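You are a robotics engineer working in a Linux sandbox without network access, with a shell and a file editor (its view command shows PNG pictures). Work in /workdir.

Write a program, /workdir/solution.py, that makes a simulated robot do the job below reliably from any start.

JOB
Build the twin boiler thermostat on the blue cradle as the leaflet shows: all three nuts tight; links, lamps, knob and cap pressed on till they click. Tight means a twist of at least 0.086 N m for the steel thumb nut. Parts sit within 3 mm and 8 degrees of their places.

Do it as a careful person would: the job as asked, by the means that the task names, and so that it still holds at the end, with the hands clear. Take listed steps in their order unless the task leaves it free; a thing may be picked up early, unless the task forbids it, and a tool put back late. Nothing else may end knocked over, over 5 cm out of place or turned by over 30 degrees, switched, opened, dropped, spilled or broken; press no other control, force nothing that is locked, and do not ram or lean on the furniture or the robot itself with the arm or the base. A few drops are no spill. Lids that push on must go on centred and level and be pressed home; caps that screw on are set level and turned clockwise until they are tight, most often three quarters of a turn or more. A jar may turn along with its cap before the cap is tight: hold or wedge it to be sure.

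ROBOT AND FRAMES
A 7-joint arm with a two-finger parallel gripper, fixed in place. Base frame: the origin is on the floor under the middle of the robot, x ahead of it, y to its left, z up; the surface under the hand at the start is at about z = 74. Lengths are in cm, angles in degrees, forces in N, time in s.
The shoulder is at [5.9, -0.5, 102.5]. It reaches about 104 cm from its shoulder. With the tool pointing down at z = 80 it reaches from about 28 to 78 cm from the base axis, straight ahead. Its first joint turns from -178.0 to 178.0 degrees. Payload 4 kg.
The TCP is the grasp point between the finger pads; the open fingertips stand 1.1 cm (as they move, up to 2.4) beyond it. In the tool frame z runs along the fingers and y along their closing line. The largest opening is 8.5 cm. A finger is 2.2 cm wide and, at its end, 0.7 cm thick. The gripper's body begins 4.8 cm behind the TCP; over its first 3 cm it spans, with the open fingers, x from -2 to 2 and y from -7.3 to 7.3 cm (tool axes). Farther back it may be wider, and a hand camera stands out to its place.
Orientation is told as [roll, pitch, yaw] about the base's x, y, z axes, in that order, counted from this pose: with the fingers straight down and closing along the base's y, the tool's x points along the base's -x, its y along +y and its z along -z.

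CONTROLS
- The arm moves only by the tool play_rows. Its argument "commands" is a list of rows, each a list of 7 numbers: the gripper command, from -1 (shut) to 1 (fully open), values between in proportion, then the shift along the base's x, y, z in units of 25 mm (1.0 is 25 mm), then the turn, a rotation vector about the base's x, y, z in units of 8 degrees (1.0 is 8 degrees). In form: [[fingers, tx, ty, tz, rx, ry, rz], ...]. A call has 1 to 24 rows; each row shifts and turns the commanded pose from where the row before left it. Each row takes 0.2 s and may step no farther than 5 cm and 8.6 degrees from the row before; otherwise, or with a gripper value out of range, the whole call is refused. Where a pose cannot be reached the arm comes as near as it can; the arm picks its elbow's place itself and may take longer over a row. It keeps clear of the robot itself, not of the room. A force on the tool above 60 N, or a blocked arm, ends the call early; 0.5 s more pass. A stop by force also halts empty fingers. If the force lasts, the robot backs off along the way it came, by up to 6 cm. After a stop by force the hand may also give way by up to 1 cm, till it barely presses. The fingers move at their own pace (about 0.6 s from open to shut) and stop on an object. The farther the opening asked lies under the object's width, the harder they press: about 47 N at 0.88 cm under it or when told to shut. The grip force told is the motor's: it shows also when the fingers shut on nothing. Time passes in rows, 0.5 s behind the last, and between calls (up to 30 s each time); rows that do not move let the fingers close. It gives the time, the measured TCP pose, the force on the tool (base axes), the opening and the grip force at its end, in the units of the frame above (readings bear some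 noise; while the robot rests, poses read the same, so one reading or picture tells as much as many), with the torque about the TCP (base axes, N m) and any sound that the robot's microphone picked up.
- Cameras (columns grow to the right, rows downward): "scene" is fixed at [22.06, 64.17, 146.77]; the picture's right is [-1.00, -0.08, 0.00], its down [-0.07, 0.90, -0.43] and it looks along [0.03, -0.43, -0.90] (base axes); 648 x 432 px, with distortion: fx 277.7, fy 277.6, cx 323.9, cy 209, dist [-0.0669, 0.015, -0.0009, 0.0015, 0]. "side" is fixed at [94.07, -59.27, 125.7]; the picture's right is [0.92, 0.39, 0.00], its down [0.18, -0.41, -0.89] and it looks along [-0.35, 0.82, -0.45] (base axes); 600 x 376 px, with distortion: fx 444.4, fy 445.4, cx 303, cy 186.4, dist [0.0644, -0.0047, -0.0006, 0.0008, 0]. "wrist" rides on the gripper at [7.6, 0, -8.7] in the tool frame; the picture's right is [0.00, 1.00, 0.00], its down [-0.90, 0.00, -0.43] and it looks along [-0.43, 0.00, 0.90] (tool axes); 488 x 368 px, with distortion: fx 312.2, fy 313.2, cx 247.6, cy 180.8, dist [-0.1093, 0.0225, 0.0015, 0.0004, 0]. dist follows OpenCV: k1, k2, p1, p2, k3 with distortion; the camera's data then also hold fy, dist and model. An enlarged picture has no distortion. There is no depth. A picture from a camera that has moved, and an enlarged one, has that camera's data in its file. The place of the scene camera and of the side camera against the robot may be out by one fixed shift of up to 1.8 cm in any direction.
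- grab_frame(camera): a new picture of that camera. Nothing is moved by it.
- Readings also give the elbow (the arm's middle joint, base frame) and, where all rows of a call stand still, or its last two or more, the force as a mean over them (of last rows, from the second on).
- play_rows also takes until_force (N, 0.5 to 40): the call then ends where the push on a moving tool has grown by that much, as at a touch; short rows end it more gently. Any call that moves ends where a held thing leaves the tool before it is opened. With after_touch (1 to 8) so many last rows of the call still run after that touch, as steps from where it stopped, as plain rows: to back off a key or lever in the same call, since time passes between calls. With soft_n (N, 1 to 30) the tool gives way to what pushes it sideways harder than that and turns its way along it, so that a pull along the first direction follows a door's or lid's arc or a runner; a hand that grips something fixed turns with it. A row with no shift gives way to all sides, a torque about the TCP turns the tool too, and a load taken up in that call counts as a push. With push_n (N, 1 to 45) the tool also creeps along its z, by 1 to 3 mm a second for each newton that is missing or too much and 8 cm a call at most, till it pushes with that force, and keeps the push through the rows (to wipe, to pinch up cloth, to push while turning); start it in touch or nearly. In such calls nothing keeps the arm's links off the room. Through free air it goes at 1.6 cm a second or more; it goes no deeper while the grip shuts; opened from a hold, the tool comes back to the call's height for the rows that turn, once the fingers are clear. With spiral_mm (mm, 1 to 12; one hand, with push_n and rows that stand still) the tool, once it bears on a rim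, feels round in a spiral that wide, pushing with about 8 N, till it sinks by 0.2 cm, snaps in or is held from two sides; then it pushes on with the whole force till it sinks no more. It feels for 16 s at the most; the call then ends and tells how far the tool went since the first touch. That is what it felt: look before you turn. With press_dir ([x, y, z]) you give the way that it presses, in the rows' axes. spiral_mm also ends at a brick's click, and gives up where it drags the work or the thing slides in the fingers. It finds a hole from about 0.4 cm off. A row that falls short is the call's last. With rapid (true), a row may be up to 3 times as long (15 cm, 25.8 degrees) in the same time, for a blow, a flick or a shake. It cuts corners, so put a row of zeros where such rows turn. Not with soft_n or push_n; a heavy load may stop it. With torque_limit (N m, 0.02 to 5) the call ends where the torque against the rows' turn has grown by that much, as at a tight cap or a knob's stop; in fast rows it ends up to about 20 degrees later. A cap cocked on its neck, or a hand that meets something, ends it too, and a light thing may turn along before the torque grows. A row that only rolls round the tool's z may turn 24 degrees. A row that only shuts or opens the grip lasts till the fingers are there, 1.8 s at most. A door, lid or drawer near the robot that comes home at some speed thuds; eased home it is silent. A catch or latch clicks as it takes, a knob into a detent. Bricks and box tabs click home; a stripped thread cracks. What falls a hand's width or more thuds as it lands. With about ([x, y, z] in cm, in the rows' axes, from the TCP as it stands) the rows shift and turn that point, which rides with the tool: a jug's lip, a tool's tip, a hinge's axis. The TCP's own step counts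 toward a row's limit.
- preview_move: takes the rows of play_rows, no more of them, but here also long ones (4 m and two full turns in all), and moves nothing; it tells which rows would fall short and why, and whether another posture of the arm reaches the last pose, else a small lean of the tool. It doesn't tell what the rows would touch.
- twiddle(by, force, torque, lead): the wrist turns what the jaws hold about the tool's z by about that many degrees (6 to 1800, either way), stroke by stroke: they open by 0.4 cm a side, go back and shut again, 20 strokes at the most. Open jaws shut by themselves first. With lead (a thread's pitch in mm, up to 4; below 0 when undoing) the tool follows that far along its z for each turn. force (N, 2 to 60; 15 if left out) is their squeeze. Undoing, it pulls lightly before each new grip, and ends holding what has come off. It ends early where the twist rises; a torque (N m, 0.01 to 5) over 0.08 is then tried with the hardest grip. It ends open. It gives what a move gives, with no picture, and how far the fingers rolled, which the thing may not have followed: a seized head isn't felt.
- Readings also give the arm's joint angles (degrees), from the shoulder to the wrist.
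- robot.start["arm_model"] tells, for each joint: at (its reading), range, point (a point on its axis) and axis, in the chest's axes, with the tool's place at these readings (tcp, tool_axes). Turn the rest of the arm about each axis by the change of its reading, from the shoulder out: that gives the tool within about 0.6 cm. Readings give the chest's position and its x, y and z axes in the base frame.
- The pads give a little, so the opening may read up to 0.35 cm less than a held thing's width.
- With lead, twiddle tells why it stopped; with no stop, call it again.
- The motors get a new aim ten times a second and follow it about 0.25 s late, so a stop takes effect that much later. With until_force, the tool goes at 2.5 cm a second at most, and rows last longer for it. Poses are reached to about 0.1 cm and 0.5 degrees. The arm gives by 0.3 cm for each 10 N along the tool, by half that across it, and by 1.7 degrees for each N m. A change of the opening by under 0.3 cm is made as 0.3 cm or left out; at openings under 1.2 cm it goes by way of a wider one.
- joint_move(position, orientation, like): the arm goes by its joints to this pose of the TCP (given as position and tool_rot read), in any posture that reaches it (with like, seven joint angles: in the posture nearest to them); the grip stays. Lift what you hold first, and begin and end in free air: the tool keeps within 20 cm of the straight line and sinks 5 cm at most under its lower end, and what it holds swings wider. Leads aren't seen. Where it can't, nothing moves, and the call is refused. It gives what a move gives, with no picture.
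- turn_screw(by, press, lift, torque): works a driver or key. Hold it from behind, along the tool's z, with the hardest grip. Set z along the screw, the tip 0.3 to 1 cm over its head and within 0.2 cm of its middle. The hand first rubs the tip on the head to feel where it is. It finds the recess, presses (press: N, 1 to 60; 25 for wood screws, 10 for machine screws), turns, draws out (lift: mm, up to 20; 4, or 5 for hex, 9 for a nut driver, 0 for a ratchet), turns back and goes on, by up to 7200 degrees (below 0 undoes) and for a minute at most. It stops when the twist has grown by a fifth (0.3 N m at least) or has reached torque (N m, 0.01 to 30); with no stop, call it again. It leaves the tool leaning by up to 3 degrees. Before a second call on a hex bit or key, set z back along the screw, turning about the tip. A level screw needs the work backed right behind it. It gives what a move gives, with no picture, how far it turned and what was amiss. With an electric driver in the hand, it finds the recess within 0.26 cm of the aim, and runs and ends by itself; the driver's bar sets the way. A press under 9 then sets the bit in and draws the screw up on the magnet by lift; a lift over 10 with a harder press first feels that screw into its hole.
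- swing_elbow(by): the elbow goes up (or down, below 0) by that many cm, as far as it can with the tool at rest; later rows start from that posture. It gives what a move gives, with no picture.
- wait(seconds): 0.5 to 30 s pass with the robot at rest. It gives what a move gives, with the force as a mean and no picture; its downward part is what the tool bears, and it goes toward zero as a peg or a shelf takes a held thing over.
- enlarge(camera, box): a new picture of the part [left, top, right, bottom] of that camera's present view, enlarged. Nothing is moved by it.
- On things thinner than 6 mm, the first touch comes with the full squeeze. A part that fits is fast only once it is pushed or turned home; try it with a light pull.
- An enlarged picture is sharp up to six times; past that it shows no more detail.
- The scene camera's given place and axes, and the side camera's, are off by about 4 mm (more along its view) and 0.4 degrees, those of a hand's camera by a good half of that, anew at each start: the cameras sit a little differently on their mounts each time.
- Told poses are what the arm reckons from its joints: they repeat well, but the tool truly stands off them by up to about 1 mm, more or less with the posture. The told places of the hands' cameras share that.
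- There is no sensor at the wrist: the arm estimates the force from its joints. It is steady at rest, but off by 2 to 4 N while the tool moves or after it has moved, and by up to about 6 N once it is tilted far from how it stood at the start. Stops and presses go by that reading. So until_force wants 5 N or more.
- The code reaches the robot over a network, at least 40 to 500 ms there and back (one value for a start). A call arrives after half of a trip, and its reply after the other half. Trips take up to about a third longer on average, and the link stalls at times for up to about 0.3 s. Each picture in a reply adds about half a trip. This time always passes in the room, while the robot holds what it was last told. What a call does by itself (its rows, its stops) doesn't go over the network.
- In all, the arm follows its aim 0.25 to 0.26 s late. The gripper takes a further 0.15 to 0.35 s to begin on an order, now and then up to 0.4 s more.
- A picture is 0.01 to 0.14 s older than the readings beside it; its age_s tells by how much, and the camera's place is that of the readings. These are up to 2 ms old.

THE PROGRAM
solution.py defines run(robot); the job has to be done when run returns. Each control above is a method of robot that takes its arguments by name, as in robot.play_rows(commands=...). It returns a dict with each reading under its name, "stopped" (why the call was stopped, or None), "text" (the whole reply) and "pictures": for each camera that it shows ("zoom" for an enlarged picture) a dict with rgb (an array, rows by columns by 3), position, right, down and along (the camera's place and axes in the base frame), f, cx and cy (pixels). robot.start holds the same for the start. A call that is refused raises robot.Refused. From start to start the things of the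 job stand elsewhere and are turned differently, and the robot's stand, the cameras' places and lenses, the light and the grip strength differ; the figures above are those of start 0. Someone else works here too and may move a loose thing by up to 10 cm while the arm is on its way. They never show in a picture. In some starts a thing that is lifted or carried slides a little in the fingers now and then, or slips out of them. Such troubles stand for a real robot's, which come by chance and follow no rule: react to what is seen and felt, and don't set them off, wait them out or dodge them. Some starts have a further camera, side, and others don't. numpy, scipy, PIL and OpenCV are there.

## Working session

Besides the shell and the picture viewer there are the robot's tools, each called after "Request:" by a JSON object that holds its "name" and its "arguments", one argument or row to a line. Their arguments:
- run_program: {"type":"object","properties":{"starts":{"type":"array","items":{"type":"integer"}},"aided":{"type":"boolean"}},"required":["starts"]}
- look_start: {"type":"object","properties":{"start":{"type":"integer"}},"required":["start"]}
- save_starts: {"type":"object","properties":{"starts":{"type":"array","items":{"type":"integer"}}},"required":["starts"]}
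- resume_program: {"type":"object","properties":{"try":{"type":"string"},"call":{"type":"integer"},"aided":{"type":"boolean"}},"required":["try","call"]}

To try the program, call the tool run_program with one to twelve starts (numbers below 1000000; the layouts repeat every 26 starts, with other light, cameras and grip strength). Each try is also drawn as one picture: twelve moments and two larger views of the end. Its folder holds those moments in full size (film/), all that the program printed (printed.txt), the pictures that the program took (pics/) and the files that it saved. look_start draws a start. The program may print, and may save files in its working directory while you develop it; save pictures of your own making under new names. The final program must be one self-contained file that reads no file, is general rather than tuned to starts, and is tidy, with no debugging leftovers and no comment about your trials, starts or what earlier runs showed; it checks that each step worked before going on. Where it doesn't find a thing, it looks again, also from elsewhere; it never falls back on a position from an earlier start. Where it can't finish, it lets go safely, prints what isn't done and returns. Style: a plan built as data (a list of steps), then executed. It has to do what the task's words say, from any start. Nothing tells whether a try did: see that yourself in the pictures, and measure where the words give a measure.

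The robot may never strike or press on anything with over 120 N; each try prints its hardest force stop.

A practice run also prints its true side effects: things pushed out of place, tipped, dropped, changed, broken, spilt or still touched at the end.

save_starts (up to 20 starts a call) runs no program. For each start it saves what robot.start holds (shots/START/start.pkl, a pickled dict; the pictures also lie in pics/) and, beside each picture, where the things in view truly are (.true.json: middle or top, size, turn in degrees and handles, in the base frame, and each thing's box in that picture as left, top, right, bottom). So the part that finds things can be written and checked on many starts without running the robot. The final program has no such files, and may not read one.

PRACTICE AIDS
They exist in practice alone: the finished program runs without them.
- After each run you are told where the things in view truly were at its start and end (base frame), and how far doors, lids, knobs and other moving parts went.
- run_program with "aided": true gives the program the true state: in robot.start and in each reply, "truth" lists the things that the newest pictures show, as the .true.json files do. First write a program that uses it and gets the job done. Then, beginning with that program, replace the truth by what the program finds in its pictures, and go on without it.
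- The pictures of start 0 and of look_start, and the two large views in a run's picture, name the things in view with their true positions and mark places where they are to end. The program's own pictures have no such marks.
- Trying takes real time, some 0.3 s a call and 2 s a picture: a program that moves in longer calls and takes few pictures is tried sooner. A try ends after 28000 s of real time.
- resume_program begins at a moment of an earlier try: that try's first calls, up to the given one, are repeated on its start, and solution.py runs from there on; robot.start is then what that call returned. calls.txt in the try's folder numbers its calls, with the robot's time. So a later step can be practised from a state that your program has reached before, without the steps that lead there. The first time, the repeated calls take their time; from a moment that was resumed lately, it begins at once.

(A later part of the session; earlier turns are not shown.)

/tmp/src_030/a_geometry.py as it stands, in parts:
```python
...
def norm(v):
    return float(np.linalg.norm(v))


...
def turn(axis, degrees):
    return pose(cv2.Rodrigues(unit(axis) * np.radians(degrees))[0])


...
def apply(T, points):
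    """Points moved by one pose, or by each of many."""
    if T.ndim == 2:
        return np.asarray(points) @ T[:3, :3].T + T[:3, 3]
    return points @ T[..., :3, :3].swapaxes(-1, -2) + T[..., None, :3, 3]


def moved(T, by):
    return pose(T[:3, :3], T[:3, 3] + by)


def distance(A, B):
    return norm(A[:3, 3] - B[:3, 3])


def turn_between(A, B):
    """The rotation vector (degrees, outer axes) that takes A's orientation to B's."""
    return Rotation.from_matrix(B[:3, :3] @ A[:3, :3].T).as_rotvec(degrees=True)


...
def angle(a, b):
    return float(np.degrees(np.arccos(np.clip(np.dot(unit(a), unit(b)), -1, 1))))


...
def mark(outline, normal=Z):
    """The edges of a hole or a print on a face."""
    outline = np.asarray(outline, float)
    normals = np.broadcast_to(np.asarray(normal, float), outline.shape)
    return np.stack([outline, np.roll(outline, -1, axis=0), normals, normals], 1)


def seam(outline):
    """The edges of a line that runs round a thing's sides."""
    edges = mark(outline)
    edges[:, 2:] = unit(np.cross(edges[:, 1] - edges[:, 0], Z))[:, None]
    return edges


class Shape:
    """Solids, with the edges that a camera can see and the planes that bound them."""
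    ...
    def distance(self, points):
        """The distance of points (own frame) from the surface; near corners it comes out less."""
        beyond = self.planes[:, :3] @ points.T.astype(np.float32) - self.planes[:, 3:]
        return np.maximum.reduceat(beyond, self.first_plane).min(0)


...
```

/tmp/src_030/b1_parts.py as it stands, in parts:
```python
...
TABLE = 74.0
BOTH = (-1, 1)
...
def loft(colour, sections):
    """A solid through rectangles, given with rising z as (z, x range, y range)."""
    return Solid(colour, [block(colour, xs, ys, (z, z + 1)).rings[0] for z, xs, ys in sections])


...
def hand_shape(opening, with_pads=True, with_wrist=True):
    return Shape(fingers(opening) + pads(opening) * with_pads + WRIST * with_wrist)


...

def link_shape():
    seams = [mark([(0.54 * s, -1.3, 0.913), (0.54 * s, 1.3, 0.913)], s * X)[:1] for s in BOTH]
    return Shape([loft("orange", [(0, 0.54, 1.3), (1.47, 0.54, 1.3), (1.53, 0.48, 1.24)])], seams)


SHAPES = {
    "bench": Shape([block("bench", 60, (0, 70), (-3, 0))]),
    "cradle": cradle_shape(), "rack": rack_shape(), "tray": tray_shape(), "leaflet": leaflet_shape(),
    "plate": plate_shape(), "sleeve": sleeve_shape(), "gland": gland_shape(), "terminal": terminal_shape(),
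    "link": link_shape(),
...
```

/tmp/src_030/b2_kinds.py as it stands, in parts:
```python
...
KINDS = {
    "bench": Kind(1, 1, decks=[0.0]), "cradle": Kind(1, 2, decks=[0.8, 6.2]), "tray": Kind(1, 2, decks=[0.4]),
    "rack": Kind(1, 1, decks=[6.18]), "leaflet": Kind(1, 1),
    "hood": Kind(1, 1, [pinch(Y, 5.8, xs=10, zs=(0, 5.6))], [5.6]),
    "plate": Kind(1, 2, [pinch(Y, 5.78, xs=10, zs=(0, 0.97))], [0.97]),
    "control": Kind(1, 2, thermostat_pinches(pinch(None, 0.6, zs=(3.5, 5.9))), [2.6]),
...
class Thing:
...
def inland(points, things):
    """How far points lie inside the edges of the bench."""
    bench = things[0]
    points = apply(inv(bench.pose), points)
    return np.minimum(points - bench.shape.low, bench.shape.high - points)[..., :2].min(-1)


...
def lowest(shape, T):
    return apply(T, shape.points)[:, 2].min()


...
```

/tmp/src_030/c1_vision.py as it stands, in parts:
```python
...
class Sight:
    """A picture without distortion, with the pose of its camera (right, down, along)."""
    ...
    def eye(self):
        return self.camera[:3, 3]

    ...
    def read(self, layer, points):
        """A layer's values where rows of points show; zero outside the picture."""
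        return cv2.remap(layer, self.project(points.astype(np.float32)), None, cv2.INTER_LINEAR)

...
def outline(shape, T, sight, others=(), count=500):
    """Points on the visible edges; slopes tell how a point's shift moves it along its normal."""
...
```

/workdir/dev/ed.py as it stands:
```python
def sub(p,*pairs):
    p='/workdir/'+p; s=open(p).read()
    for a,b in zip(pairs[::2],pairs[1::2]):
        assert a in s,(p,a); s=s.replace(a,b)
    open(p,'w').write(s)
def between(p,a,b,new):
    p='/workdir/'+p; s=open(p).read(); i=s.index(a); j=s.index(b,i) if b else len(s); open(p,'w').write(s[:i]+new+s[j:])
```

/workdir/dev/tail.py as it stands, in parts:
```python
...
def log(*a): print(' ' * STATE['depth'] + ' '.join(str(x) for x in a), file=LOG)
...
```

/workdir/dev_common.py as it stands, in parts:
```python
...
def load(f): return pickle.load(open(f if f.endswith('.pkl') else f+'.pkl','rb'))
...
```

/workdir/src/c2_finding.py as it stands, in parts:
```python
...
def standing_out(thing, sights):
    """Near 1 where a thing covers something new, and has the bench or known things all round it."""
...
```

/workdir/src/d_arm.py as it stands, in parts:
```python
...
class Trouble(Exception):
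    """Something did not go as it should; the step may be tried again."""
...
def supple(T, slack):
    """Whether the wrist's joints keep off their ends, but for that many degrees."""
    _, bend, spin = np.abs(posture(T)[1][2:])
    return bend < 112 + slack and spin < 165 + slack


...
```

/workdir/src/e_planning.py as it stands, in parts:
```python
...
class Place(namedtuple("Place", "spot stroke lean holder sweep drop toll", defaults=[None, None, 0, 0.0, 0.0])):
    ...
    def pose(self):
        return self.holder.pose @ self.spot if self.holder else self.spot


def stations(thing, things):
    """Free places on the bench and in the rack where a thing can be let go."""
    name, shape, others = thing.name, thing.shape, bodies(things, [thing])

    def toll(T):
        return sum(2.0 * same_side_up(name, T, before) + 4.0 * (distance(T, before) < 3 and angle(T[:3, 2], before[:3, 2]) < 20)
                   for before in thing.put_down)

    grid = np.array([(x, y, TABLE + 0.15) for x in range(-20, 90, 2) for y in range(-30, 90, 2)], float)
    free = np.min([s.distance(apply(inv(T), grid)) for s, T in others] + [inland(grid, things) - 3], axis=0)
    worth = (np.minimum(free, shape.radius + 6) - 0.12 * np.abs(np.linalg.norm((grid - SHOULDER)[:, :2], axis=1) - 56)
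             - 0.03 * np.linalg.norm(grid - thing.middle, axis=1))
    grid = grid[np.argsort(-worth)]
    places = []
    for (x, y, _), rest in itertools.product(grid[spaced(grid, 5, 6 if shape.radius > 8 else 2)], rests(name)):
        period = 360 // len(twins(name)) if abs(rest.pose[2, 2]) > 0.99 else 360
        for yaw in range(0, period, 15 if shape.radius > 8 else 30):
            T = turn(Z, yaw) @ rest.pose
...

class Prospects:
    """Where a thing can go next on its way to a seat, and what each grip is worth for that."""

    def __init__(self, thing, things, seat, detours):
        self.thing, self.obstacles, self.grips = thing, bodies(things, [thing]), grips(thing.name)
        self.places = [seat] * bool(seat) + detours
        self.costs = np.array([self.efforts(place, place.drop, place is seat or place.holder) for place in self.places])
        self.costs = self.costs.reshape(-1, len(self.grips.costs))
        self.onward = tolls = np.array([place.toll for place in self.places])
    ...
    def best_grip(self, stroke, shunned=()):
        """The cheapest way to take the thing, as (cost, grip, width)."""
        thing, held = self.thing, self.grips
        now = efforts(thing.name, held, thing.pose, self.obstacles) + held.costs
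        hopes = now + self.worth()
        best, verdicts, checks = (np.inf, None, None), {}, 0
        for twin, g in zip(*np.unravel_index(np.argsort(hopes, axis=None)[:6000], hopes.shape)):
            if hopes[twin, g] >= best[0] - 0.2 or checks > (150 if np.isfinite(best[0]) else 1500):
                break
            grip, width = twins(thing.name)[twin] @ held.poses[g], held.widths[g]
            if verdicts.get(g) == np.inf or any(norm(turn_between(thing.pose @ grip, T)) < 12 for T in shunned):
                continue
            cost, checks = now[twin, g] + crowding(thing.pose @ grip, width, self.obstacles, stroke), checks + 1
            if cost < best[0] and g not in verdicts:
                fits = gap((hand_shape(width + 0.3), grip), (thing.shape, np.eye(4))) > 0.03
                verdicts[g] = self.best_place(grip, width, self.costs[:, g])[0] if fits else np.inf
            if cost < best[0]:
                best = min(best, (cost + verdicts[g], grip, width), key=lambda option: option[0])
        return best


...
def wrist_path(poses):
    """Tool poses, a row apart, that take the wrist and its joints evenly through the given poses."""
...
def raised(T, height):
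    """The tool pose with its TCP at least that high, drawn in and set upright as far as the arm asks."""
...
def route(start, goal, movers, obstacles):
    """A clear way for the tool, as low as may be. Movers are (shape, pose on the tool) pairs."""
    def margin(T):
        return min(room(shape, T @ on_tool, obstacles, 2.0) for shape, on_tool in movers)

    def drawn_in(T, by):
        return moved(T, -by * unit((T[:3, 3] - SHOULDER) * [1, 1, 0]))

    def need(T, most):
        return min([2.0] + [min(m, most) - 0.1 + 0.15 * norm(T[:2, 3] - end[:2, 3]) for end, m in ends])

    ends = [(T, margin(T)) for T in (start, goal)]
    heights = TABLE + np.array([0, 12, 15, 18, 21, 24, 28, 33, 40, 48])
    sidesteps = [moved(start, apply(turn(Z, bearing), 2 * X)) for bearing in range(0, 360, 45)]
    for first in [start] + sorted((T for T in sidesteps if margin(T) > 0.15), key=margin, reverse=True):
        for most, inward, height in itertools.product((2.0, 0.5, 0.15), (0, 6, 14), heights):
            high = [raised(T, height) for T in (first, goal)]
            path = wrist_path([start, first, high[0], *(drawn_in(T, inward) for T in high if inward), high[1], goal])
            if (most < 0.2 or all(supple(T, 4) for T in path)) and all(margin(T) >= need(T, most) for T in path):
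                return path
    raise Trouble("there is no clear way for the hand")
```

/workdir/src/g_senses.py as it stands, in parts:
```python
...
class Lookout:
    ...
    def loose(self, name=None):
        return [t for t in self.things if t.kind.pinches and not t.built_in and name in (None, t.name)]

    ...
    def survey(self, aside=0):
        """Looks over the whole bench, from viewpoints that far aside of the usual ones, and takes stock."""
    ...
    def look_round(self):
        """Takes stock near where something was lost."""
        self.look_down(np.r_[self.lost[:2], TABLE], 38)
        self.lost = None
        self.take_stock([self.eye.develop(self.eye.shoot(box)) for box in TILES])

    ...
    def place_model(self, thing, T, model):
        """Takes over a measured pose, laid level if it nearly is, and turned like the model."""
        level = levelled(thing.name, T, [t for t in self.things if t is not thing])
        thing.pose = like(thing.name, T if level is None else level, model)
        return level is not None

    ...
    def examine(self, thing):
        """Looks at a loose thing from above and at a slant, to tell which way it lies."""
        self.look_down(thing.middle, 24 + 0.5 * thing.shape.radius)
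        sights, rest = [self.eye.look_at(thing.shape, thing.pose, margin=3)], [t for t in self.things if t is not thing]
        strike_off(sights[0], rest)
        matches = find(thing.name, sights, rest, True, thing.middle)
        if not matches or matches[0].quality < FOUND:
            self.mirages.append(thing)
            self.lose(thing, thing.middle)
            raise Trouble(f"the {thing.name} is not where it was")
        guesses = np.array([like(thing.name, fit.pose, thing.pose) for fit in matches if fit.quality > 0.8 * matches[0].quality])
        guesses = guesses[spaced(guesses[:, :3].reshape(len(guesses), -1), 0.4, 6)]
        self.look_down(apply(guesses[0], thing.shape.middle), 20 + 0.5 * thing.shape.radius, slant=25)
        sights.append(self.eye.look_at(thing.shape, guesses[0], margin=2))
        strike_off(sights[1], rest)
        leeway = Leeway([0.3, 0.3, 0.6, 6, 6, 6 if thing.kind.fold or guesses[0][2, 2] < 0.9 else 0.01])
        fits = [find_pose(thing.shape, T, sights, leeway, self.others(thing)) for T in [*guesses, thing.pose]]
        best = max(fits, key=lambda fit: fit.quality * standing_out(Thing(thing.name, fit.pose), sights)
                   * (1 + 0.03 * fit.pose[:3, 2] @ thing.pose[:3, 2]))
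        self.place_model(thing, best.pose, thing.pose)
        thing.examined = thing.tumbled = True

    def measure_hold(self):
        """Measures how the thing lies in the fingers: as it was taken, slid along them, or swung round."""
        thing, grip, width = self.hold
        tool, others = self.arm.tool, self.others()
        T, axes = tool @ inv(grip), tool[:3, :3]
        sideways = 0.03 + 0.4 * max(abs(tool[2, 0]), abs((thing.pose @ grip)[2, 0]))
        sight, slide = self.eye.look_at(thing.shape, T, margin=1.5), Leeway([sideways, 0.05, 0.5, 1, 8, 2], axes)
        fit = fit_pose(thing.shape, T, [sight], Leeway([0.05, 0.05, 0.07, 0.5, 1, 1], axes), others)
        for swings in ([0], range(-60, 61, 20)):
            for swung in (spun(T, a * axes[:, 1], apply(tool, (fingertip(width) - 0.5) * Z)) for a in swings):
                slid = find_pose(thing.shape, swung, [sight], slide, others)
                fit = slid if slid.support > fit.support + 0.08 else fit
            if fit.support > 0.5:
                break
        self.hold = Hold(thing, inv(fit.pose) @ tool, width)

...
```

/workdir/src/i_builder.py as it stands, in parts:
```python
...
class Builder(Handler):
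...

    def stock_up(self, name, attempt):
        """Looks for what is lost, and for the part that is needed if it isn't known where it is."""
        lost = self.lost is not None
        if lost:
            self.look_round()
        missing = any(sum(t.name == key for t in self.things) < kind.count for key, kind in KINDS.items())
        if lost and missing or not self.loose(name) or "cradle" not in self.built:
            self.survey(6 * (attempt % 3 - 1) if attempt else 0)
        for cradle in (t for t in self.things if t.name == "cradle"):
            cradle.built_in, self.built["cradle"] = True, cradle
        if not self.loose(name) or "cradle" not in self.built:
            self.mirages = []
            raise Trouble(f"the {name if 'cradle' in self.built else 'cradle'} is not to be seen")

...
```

View /workdir/v.png

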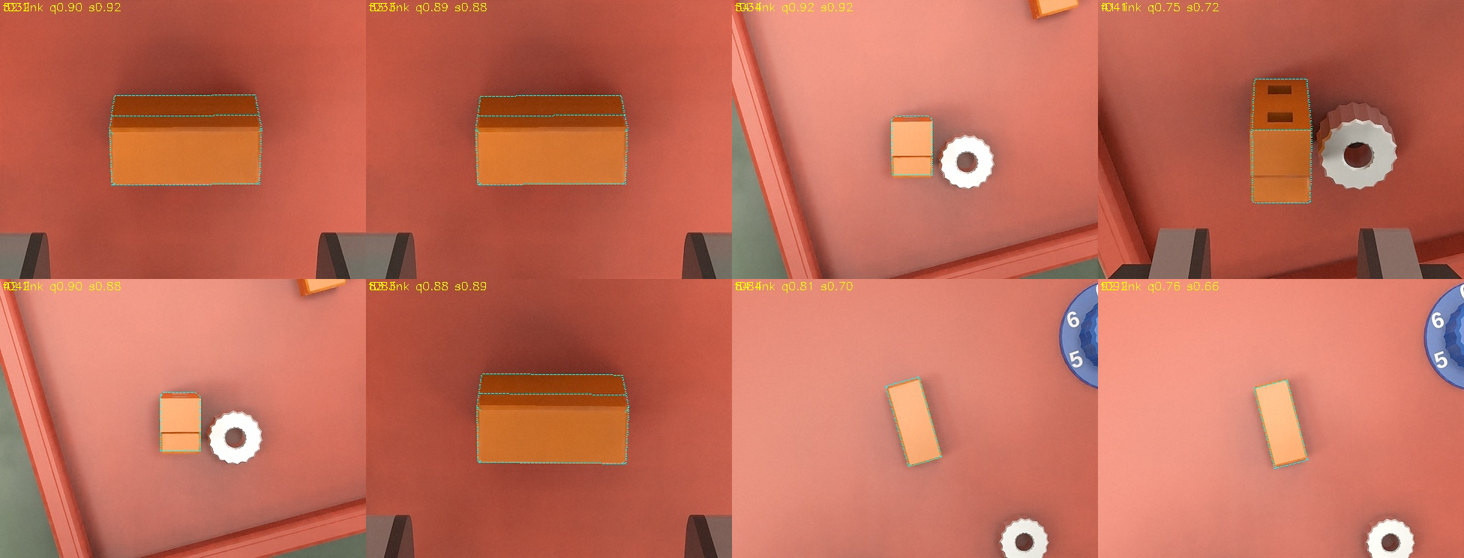

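```bash
cd /workdir && sed -n 157,169p src/a_geometry.py; cat > /tmp/e5.py <<'E'
exec(open('/workdir/dev/ed.py').read())
between('src/b1_parts.py','def link_shape','SHAPES = {','''def link_shape():
    def rectangle(x, y, z, along=0.0):
        return [(x, along + y, z), (-x, along + y, z), (-x, along - y, z), (x, along - y, z)]

    return Shape([loft("orange", [(0, 0.54, 1.3), (1.47, 0.54, 1.3), (1.53, 0.48, 1.24)])],
                 [seam(rectangle(0.54, 1.3, 0.913))] + [mark(rectangle(0.22, 0.22, 0, 0.7 * s), -Z) for s in BOTH])


''')
between('src/g_senses.py','        best = max(fits, key','        thing.examined = thing.tumbled','''
        def credit(fit):
            """Counts for the edges that a pose explains, and for what the fingers have felt before."""
            edges = sum(outline(thing.shape, fit.pose, sight, count=2000).weight.sum() for sight in sights)
            habit = 1 + (0.04 if thing.refusals else 0.01) * fit.pose[:3, 2] @ thing.pose[:3, 2]
            return fit.quality * standing_out(Thing(thing.name, fit.pose), sights) * edges ** 0.2 * habit

        self.place_model(thing, max(fits, key=credit).pose, thing.pose)
''')
between('src/i_builder.py','    def stock_up(','        for cradle in','''    def stock_up(self, name, attempt):
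        """Looks for what is lost, and for the part that is needed if it isn't known where it is."""
        for look in range(attempt, attempt + 3):
            lost, known = self.lost is not None, list(self.things)
            if lost:
                self.look_round()
            missing = any(sum(t.name == key for t in self.things) < kind.count for key, kind in KINDS.items())
            if lost and missing or not self.loose(name) or not any(t.name == "cradle" for t in self.things):
                self.survey(6 * (look % 3 - 1) if look else 0)
            if all([self.confirm(t) for t in self.loose() if t.tumbled and t not in known]):
                break
''')
sub('src/g_senses.py','''    def measure_hold(self):''','''    def confirm(self, thing):
        """Tells if a thing that was seen from afar is still believed in after a close look."""
        try:
            self.examine(thing)
        except Trouble as trouble:
            print(trouble)
        return thing in self.things

    def measure_hold(self):''')
sub('src/e_planning.py','''any(norm(turn_between(thing.pose @ grip, T)) < 12 for T in shunned):''','''any(alike(thing.pose @ grip, T, 6 + 6 * len(shunned)) for T in shunned):''',
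'''class Prospects:''','''def alike(A, B, degrees):
    """Whether two tool poses point and close nearly alike."""
    return angle(A[:3, 2], B[:3, 2]) < degrees and abs(A[:3, 1] @ B[:3, 1]) > np.cos(np.radians(degrees))


class Prospects:''','inland(grid, things) - 3]','inland(grid, things) - 6]')
between('src/e_planning.py','    heights = TABLE +','    raise Trouble("there is no clear','''    heights = [(h, h) for h in (0, 12, 15, 18, 21, 24, 28, 33, 40, 48)]
    if len(movers) > 1:
        heights += itertools.permutations((7, 10, 13, 16, 19, 22), 2)
    sidesteps = [moved(start, apply(turn(Z, bearing), 2 * X)) for bearing in range(0, 360, 45)]
    for first in [start] + sorted((T for T in sidesteps if margin(T) > 0.15), key=margin, reverse=True):
        for most, inward, pair in itertools.product((2.0, 0.5, 0.15), (0, 6, 14), sorted(heights, key=sum)):
            high = [raised(T, TABLE + height) for T, height in zip((first, goal), pair)]
            path = wrist_path([start, first, high[0], *(drawn_in(T, inward) for T in high if inward), high[1], goal])
            if (most < 0.2 or all(supple(T, 4) for T in path)) and all(margin(T) >= need(T, most) for T in path):
                return path
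''')
E
python3 /tmp/e5.py; sed -n '/def stock_up/,/def do/p' src/i_builder.py | tail -8
cat > dev/exam.py <<'E'
"""Offline: repeats every examine of the runs on its two saved pictures."""
from dev.off import *
import re
for run in sys.argv[2:]:
  for run in glob.glob('runs/%s*' % run):
    L = open(run + '/log.txt').read().split('\n'); b = load(run[5:], re.findall(r'_(\d+)\.pkl', glob.glob(run + '/state_*')[0])[0])
    for i, l in enumerate(L):
        m = re.search(r'> examine (%s) ' % sys.argv[1], l)
        if not m: continue
        fs = []
        for x in L[i + 1:i + 40]:
            if re.match(r' *f\d+', x): fs.append(x.split()[0])
            elif fs or '!' in x: break
        if not fs: continue
        D = [pickle.load(open('%s/%s.pkl' % (run, f), 'rb')) for f in fs]
        S = [Sight(d, d['camera'], [(hand_shape(8.5, True, False), d['tool'])], d['cast']) for d in D[:2]]
        thing = Thing(D[0]['name'], D[-1]['T']); b.things = b.things[:1] + [Thing(n, T) for n, T in D[0]['others']] + [thing]
        for t in b.things[1:-1]: t.built_in = t.name == 'cradle' or t.pose[2, 3] > 75.5 and not t.kind.pinches == () and distance(t.pose, next(c.pose for c in b.things if c.name == 'cradle')) < 14
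        b.look_down = lambda *a, **k: None; b.eye.look_at = lambda *a, S=S, **k: S.pop(0)
        try: b.examine(thing); print(run[5:], fs[0], thing.name, 'was', D[-1]['T'][2, :3], 'now', thing.pose[2, :3], thing.pose[:2, 2], 'z %.2f' % lowest(thing.shape, thing.pose))
        except Trouble as e: print(run[5:], fs[0], e)
E
python3 -m dev.exam 'link|cap|control|limiter' 033_start19 033_start4 030_start24
```

```text
def mark(outline, normal=Z):
    """The edges of a hole or a print on a face."""
    outline = np.asarray(outline, float)
    normals = np.broadcast_to(np.asarray(normal, float), outline.shape)
    return np.stack([outline, np.roll(outline, -1, axis=0), normals, normals], 1)


def seam(outline):
    """The edges of a line that runs round a thing's sides."""
    edges = mark(outline)
    edges[:, 2:] = unit(np.cross(edges[:, 1] - edges[:, 0], Z))[:, None]
    return edges

                break
        for cradle in (t for t in self.things if t.name == "cradle"):
            cradle.built_in, self.built["cradle"] = True, cradle
        if not self.loose(name) or "cradle" not in self.built:
            self.mirages = []
            raise Trouble(f"the {name if 'cradle' in self.built else 'cradle'} is not to be seen")

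    def do(self, step, attempt):
033_start19 f034 link was [0. 1. 0.] now [ 0.  1. -0.] [-0.94 -0.33] z 74.40
033_start19 f042 link was [-0. -1. -0.] now [-0. -1.  0.] [-0.94 -0.34] z 74.40
033_start19 f084 link was [-0.  0. -1.] now [ 0. -0.  1.] [0. 0.] z 74.40
033_start19 f092 link was [ 0. -0. -1.] now [-0.02  0.08  1.  ] [0.06 0.06] z 74.23
033_start19 f136 control was [-1. -0.  0.] now [-1.  0.  0.] [-0.19 -0.98] z 74.00
033_start19 f146 control was [-0.   -1.    0.02] now [ 0.   -1.    0.02] [ 0.63 -0.78] z 74.00
033_start19 f158 limiter was [ 1. -0. -0.] now [ 1.  0. -0.] [-0.18  0.98] z 74.00
033_start19 f166 limiter was [-1.   -0.06  0.02] now [-1. -0.  0.] [-0.35 -0.94] z 74.00
033_start4 f041 link was [-0.  0. -1.] now [ 0. -0.  1.] [0. 0.] z 74.85
033_start4 f053 link was [-1.  0.  0.] now [-1. -0. -0.] [1.   0.06] z 74.00
033_start4 f075 link was [ 0.  0. -1.] now [0. 0. 1.] [-0.  0.] z 74.40
033_start4 f085 link was [ 1. -0. -0.] now [ 1.  0. -0.] [-0.76  0.65] z 74.40
033_start4 f099 control was [ 1.    0.08 -0.  ] now [ 1. -0.  0.] [-0.92  0.38] z 74.00
033_start4 f106 control was [ 1. -0.  0.] now [ 1.  0. -0.] [-0.92  0.38] z 74.00
033_start4 f113 control was [ 1.  0. -0.] now [ 1.  0. -0.] [-0.92  0.38] z 74.00
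033_start4 f121 control was [ 1. -0. -0.] now [ 1. -0. -0.] [0.13 0.99] z 74.00
033_start4 f139 limiter was [ 0.   -1.    0.02] now [-0.   -1.    0.02] [0.98 0.19] z 74.00
033_start4 f147 limiter was [-0.   -1.    0.02] now [-0.   -1.    0.02] [1.   0.09] z 74.00
033_start4 f157 limiter was [-0.05  1.    0.05] now [-0.    1.    0.02] [ 0.4  -0.92] z 74.00
030_start24 f001 control was [1. 0. 0.] now [ 1. -0.  0.] [-0.81 -0.59] z 74.80
030_start24 f098 link was [ 1. -0. -0.] now [ 0.98 -0.02  0.18] [-0.63  0.76] z 82.54
030_start24 f131 control was [-1.  0. -0.] now [-0.17  0.98  0.06] [ 0.75 -0.66] z 72.84
030_start24 f138 control was [-0.19  0.98 -0.03] now [-1.    0.04 -0.05] [ 0.74 -0.67] z 73.71
030_start24 f147 control was [ 0.18  0.98 -0.07] now [0.3  0.95 0.02] [ 0.76 -0.65] z 72.65
030_start24 f155 control was [ 0.27  0.96 -0.06] now [-0.2   0.98  0.07] [ 0.76 -0.65] z 72.70
030_start24 f164 control was [-0.18  0.98  0.09] now [-1.    0.05 -0.07] [ 0.78 -0.62] z 73.66
030_start24 f171 control was [-0.21  0.98  0.  ] now [0.28 0.96 0.04] [ 0.79 -0.62] z 73.05
030_start24 f178 control was [0.28 0.96 0.04] now [0.31 0.95 0.02] [ 0.78 -0.62] z 72.54
030_start24 f185 control was [0.31 0.95 0.02] now [ 1.   -0.05 -0.03] [ 0.79 -0.61] z 73.72
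030_start24 f201 limiter was [-1.    0.06 -0.01] now [-1. -0. -0.] [ 0.1  -0.99] z 74.00
030_start24 f209 limiter was [-1.    0.01 -0.  ] now [-1.  0.  0.] [ 0.1  -0.99] z 74.00
030_start24 f217 limiter was [-1. -0.  0.] now [-1. -0. -0.] [-0.27 -0.96] z 74.00
030_start24 f225 limiter was [-1.    0.   -0.01] now [-1. -0. -0.] [-0.27 -0.96] z 74.00
```

```bash
cd /workdir && ls && cat build.sh && cat all.sh && wc -l src/*.py
```

```text
all.sh
build.sh
det.py
dev
dev_common.py
lg.sh
mont.py
pics
plan_t.py
res.sh
runs
shots
sl.sh
solution.py
src
start0
t.py
t1.py
v.png
v2.png
xb.sh
#!/bin/bash
# ./build.sh            -> final solution.py
# ./build.sh "dict(..)" [extra.py] -> with the dev tail
cd /workdir
cat src/*.py > solution.py
if [ -n "$1" ]; then printf '\n\nDEV = %s\n' "$1" >> solution.py; cat dev/tail.py $2 >> solution.py; fi
python3 -c "import ast;ast.parse(open('solution.py').read())"
#!/bin/bash
# all.sh N.. : dry runs, two at a time
cd /workdir; echo "$@" | tr ' ' '\n' | OMP_NUM_THREADS=1 xargs -P2 -I{} python3 -m dev.sim {} 2>&1 | grep -v "^  " | cut -c1-${W:-700}
   257 src/a_geometry.py
   162 src/b1_parts.py
   150 src/b2_kinds.py
   255 src/c1_vision.py
   191 src/c2_finding.py
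   235 src/d_arm.py
   437 src/e_planning.py
    30 src/f_plan.py
   217 src/g_senses.py
   227 src/h_handling.py
   162 src/i_builder.py
  2323 total
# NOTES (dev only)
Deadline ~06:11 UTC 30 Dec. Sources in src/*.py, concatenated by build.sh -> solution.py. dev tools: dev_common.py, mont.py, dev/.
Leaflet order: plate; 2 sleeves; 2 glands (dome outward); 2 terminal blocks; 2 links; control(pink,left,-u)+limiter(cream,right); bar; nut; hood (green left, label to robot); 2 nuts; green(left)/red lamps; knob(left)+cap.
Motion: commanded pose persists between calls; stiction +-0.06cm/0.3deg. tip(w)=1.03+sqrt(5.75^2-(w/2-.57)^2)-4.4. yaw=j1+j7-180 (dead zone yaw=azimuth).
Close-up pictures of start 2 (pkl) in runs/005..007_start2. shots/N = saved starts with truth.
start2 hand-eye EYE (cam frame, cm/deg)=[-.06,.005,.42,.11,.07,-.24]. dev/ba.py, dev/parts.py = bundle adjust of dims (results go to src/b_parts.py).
enlarge reply has NO arm readings. run_program output costs ~1.4k tokens per start: ALWAYS try one start before a batch.
```

```bash
cd /workdir && cat src/g_senses.py
```

```text
# ---------------------------------------------------------------------------------------------
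# Keeping track of the bench
# ---------------------------------------------------------------------------------------------
SURVEY = [(8, 55, -10), (42, 55, -10), (76, 55, -10), (80, 72, 5), (55, 72, 5), (28, 72, 5), (2, 72, 5)]
TILES = [(0, 0, 1, 1), (0, 0.03, 0.575, 0.6), (0.425, 0.03, 1, 0.6)]
Hold = namedtuple("Hold", "thing grip width")


def main_body(group):
    """Of things that are built together, the one that shows best."""
    return next((t for name in ("hood", "plate") for t in group if t.name == name), group[0])


class Lookout:
    """Knows where the things are, moves the hand clear of them, and looks for those that are lost."""

    def __init__(self, robot):
        self.arm = Arm(robot)
        self.eye = Eye(self.arm)
        self.things, self.hold, self.lost, self.mirages, self.drags = [], None, None, [], []
        self.overview = self.eye.viewpoint(BENCH_SIDE, 60, TABLE + 44, 0)

    def others(self, *things):
        return bodies(self.things, things + (self.hold[:1] if self.hold else ()))

    def loose(self, name=None):
        return [t for t in self.things if t.kind.pinches and not t.built_in and name in (None, t.name)]

    def lose(self, thing, near):
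        self.things.remove(thing)
        self.hold, self.lost = None, near

    def check_hold(self):
        if self.hold and self.arm.width < self.hold.width - 0.42:
            thing = self.hold.thing
            self.lose(thing, self.arm.tool[:3, 3])
            raise Trouble(f"the {thing.name} slipped out of the fingers")

    def travel(self, goal):
        arm = self.arm
        if distance(arm.aim, goal) < 0.3 and norm(turn_between(arm.aim, goal)) < 1:
            return
        movers = [(hand_shape(round(max(arm.opening, arm.width), 1)), np.eye(4))]
        movers += [(self.hold.thing.shape, inv(self.hold.grip))] if self.hold else []
        stopped = arm.follow(route(arm.aim, goal, movers, self.others()))
        self.check_hold()
        if stopped or distance(arm.tool, goal) > 1 or norm(turn_between(arm.tool, goal)) > 3:
            arm.follow([raised(arm.aim, TABLE + 28)])
            arm.unwind(self.overview)
            self.check_hold()
            raise Trouble(f"the arm did not arrive ({stopped or 'out of reach'})")

    def straighten(self):
        """Unwinds the arm if it needs it, where it is or else over the middle of the bench."""
        for T in (raised(self.arm.aim, TABLE + 28), self.overview):
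            if self.arm.wound_up:
                self.travel(T)
                self.arm.unwind(self.arm.tool)
                self.check_hold()

    def look_down(self, point, height, slant=0):
        """Takes the camera that far above a point, to see it at that slant, or as near to there as the arm reaches."""
        x, y, _ = point - SHOULDER
        views = [(lean, self.eye.viewpoint(heading([x, y]), np.hypot(x, y) - 2 - height * np.tan(np.radians(lean)),
                                           point[2] + height, lean)) for lean in range(-30, 40, 5)]
        self.travel(raised(min(views, key=lambda view: ((abs(view[0]) - slant) / 15) ** 2 + min(2 * strain(view[1]), 9))[1], 0))
        self.arm.grip(OPEN)

    def survey(self, aside=0):
        """Looks over the whole bench, from viewpoints that far aside of the usual ones, and takes stock."""
        shots = []
        for bearing, radius, lean in SURVEY:
            self.travel(self.eye.viewpoint(bearing + aside, radius, TABLE + 44, lean))
            self.arm.grip(OPEN)
            shots += [self.eye.shoot(box) for box in TILES]
        first = not self.things
        if first:
            self.eye.calibrate(shots[::len(TILES)])
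        sights = [self.eye.develop(shot) for shot in shots]
        self.things = self.things or [find_bench(sights[::len(TILES)])]
        self.take_stock(sights, first)

    def look_round(self):
        """Takes stock near where something was lost."""
        self.look_down(np.r_[self.lost[:2], TABLE], 38)
        self.lost = None
        self.take_stock([self.eye.develop(self.eye.shoot(box)) for box in TILES])

    def take_stock(self, sights, first=False):
        """Drops the things that aren't where they were, and adds the missing ones that show."""
        for thing in self.loose():
            views = best_views(thing.shape, thing.pose, sights)
            fit = fit_pose(thing.shape, thing.pose, views, Leeway([0.15] * 3 + [0.5] * 3), self.others(thing))
            if fit.shown > 0.6 and fit.quality < FOUND + 0.1:
                self.things.remove(thing)
        for sight in sights:
            strike_off(sight, self.things)
        for fallen, (name, kind) in itertools.product([False] * first + [True], KINDS.items()):
            for _ in range(kind.count - sum(t.name == name for t in self.things)):
                matches = [Thing(name, fit.pose) for fit in find(name, sights, self.things, fallen) if fit.quality > FOUND]
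                matches = [t for t in matches if not any(m.name == name and norm(m.middle - t.middle) < 2 for m in self.mirages)]
                if not matches:
                    break
                thing = matches[0]
                self.place_model(thing, thing.pose, next((t.pose for t in self.things if t.name == "tray"), thing.pose))
                thing.examined, thing.tumbled = not fallen and thing.pose[2, 2] > 0.9, fallen
                self.things.append(thing)
                for sight in sights:
                    strike_off(sight, [thing])

    def place_model(self, thing, T, model):
        """Takes over a measured pose, laid level if it nearly is, and turned like the model."""
        level = levelled(thing.name, T, [t for t in self.things if t is not thing])
        thing.pose = like(thing.name, T if level is None else level, model)
        return level is not None

    def relocate(self, thing):
        """Measures a loose thing anew from where the hand is, and tells if it is there."""
        sight, others = self.eye.look_at(thing.shape, thing.pose, margin=1.5), self.others(thing)
        lean = 1.0 if levelled(thing.name, thing.pose, self.things) is not None else 4.0
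        fit = find_pose(thing.shape, thing.pose, [sight], Leeway([0.35, 0.35, 0.2, lean, lean, 5]), others)
        if fit.support < (0.4 if fit.quality > 0.45 else 0.7):
            return False
        if self.place_model(thing, fit.pose, thing.pose):
            flat = fit_pose(thing.shape, thing.pose, [sight], Leeway([0.3, 0.3, 0.03, 0.02, 0.02, 3]), others)
            thing.pose = like(thing.name, flat.pose, thing.pose)
        return True

    def examine(self, thing):
        """Looks at a loose thing from above and at a slant, to tell which way it lies."""
        self.look_down(thing.middle, 24 + 0.5 * thing.shape.radius)
        sights, rest = [self.eye.look_at(thing.shape, thing.pose, margin=3)], [t for t in self.things if t is not thing]
        strike_off(sights[0], rest)
        matches = find(thing.name, sights, rest, True, thing.middle)
        if not matches or matches[0].quality < FOUND:
            self.mirages.append(thing)
            self.lose(thing, thing.middle)
            raise Trouble(f"the {thing.name} is not where it was")
        guesses = np.array([like(thing.name, fit.pose, thing.pose) for fit in matches if fit.quality > 0.8 * matches[0].quality])
        guesses = guesses[spaced(guesses[:, :3].reshape(len(guesses), -1), 0.4, 6)]
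        self.look_down(apply(guesses[0], thing.shape.middle), 20 + 0.5 * thing.shape.radius, slant=25)
        sights.append(self.eye.look_at(thing.shape, guesses[0], margin=2))
        strike_off(sights[1], rest)
        leeway = Leeway([0.3, 0.3, 0.6, 6, 6, 6 if thing.kind.fold or guesses[0][2, 2] < 0.9 else 0.01])
        fits = [find_pose(thing.shape, T, sights, leeway, self.others(thing)) for T in [*guesses, thing.pose]]

        def credit(fit):
            """Counts for the edges that a pose explains, and for what the fingers have felt before."""
            edges = sum(outline(thing.shape, fit.pose, sight, count=2000).weight.sum() for sight in sights)
            habit = 1 + (0.04 if thing.refusals else 0.01) * fit.pose[:3, 2] @ thing.pose[:3, 2]
            return fit.quality * standing_out(Thing(thing.name, fit.pose), sights) * edges ** 0.2 * habit

        self.place_model(thing, max(fits, key=credit).pose, thing.pose)
        thing.examined = thing.tumbled = True

    def confirm(self, thing):
        """Tells if a thing that was seen from afar is still believed in after a close look."""
        try:
            self.examine(thing)
        except Trouble as trouble:
            print(trouble)
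        return thing in self.things

    def measure_hold(self):
        """Measures how the thing lies in the fingers: as it was taken, slid along them, or swung round."""
        thing, grip, width = self.hold
        tool, others = self.arm.tool, self.others()
        T, axes = tool @ inv(grip), tool[:3, :3]
        sideways = 0.03 + 0.4 * max(abs(tool[2, 0]), abs((thing.pose @ grip)[2, 0]))
        sight, slide = self.eye.look_at(thing.shape, T, margin=1.5), Leeway([sideways, 0.05, 0.5, 1, 8, 2], axes)
        fit = fit_pose(thing.shape, T, [sight], Leeway([0.05, 0.05, 0.07, 0.5, 1, 1], axes), others)
        for swings in ([0], range(-60, 61, 20)):
            for swung in (spun(T, a * axes[:, 1], apply(tool, (fingertip(width) - 0.5) * Z)) for a in swings):
                slid = find_pose(thing.shape, swung, [sight], slide, others)
                fit = slid if slid.support > fit.support + 0.08 else fit
            if fit.support > 0.5:
                break
        self.hold = Hold(thing, inv(fit.pose) @ tool, width)

    def measure_holder(self, holder, lookouts, least, riders=()):
        """Measures what a thing is to go on, from postures like that at the seat; tells if it showed that well."""
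        group = [t for t in self.things if t.built_in] if holder.built_in else [holder]
        main = main_body(group)
        stages = [(main, [*group, *riders], [0.2, 0.2, 0.02, 0.05, 0.05, 0.5]),
                  (holder, [holder], [0.05, 0.05, 0.02, 0.2, 0.2, 1])]
        stages, views = stages[:1 + (holder is not main)], []
        for tool in lookouts:
            self.travel(tool)
            views.append([self.eye.look_at(body.shape, body.pose, self.hold) for body, _, _ in stages])
        for (body, moving, leeway), sights in zip(stages, zip(*views)):
            fit = (find_pose if body is main else fit_pose)(body.shape, body.pose, sights, Leeway(leeway), self.others(body))
            if fit.support < least or fit.shown < 0.07:
                return body is not main
            change = fit.pose @ inv(body.pose)
            for thing in moving:
                thing.pose = change @ thing.pose
        return True

    def inspect(self, thing, rise=0.0, proud=0.3):
        """Checks that a thing, which may stand up to the rise above its place, is there and no higher than proud."""
        leeway = Leeway([0.08, 0.08, 0.04 + rise / 2, 1, 1, 2])
        for look in range(3):
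            if look == 2:
                self.look_down(thing.middle, 18 + thing.shape.radius, slant=25)
            if look:
                self.measure_holder(main_body([t for t in self.things if t.built_in]), [self.arm.aim], 0.54, [thing])
            sight = self.eye.look_at(thing.shape, thing.pose)
            fit = find_pose(thing.shape, moved(thing.pose, rise / 2 * Z), [sight], leeway, self.others(thing))
            off = apply(fit.pose, thing.shape.middle) - thing.middle
            if fit.support > 0.45 and norm(off[:2]) < 0.28 and off[2] < proud and angle(fit.pose[:3, 2], Z) < 6:
                return
        thing.examined = self.relocate(thing)
        if not thing.examined:
            self.lose(thing, thing.middle)
        raise Trouble(f"the {thing.name} does not sit in its place")
```

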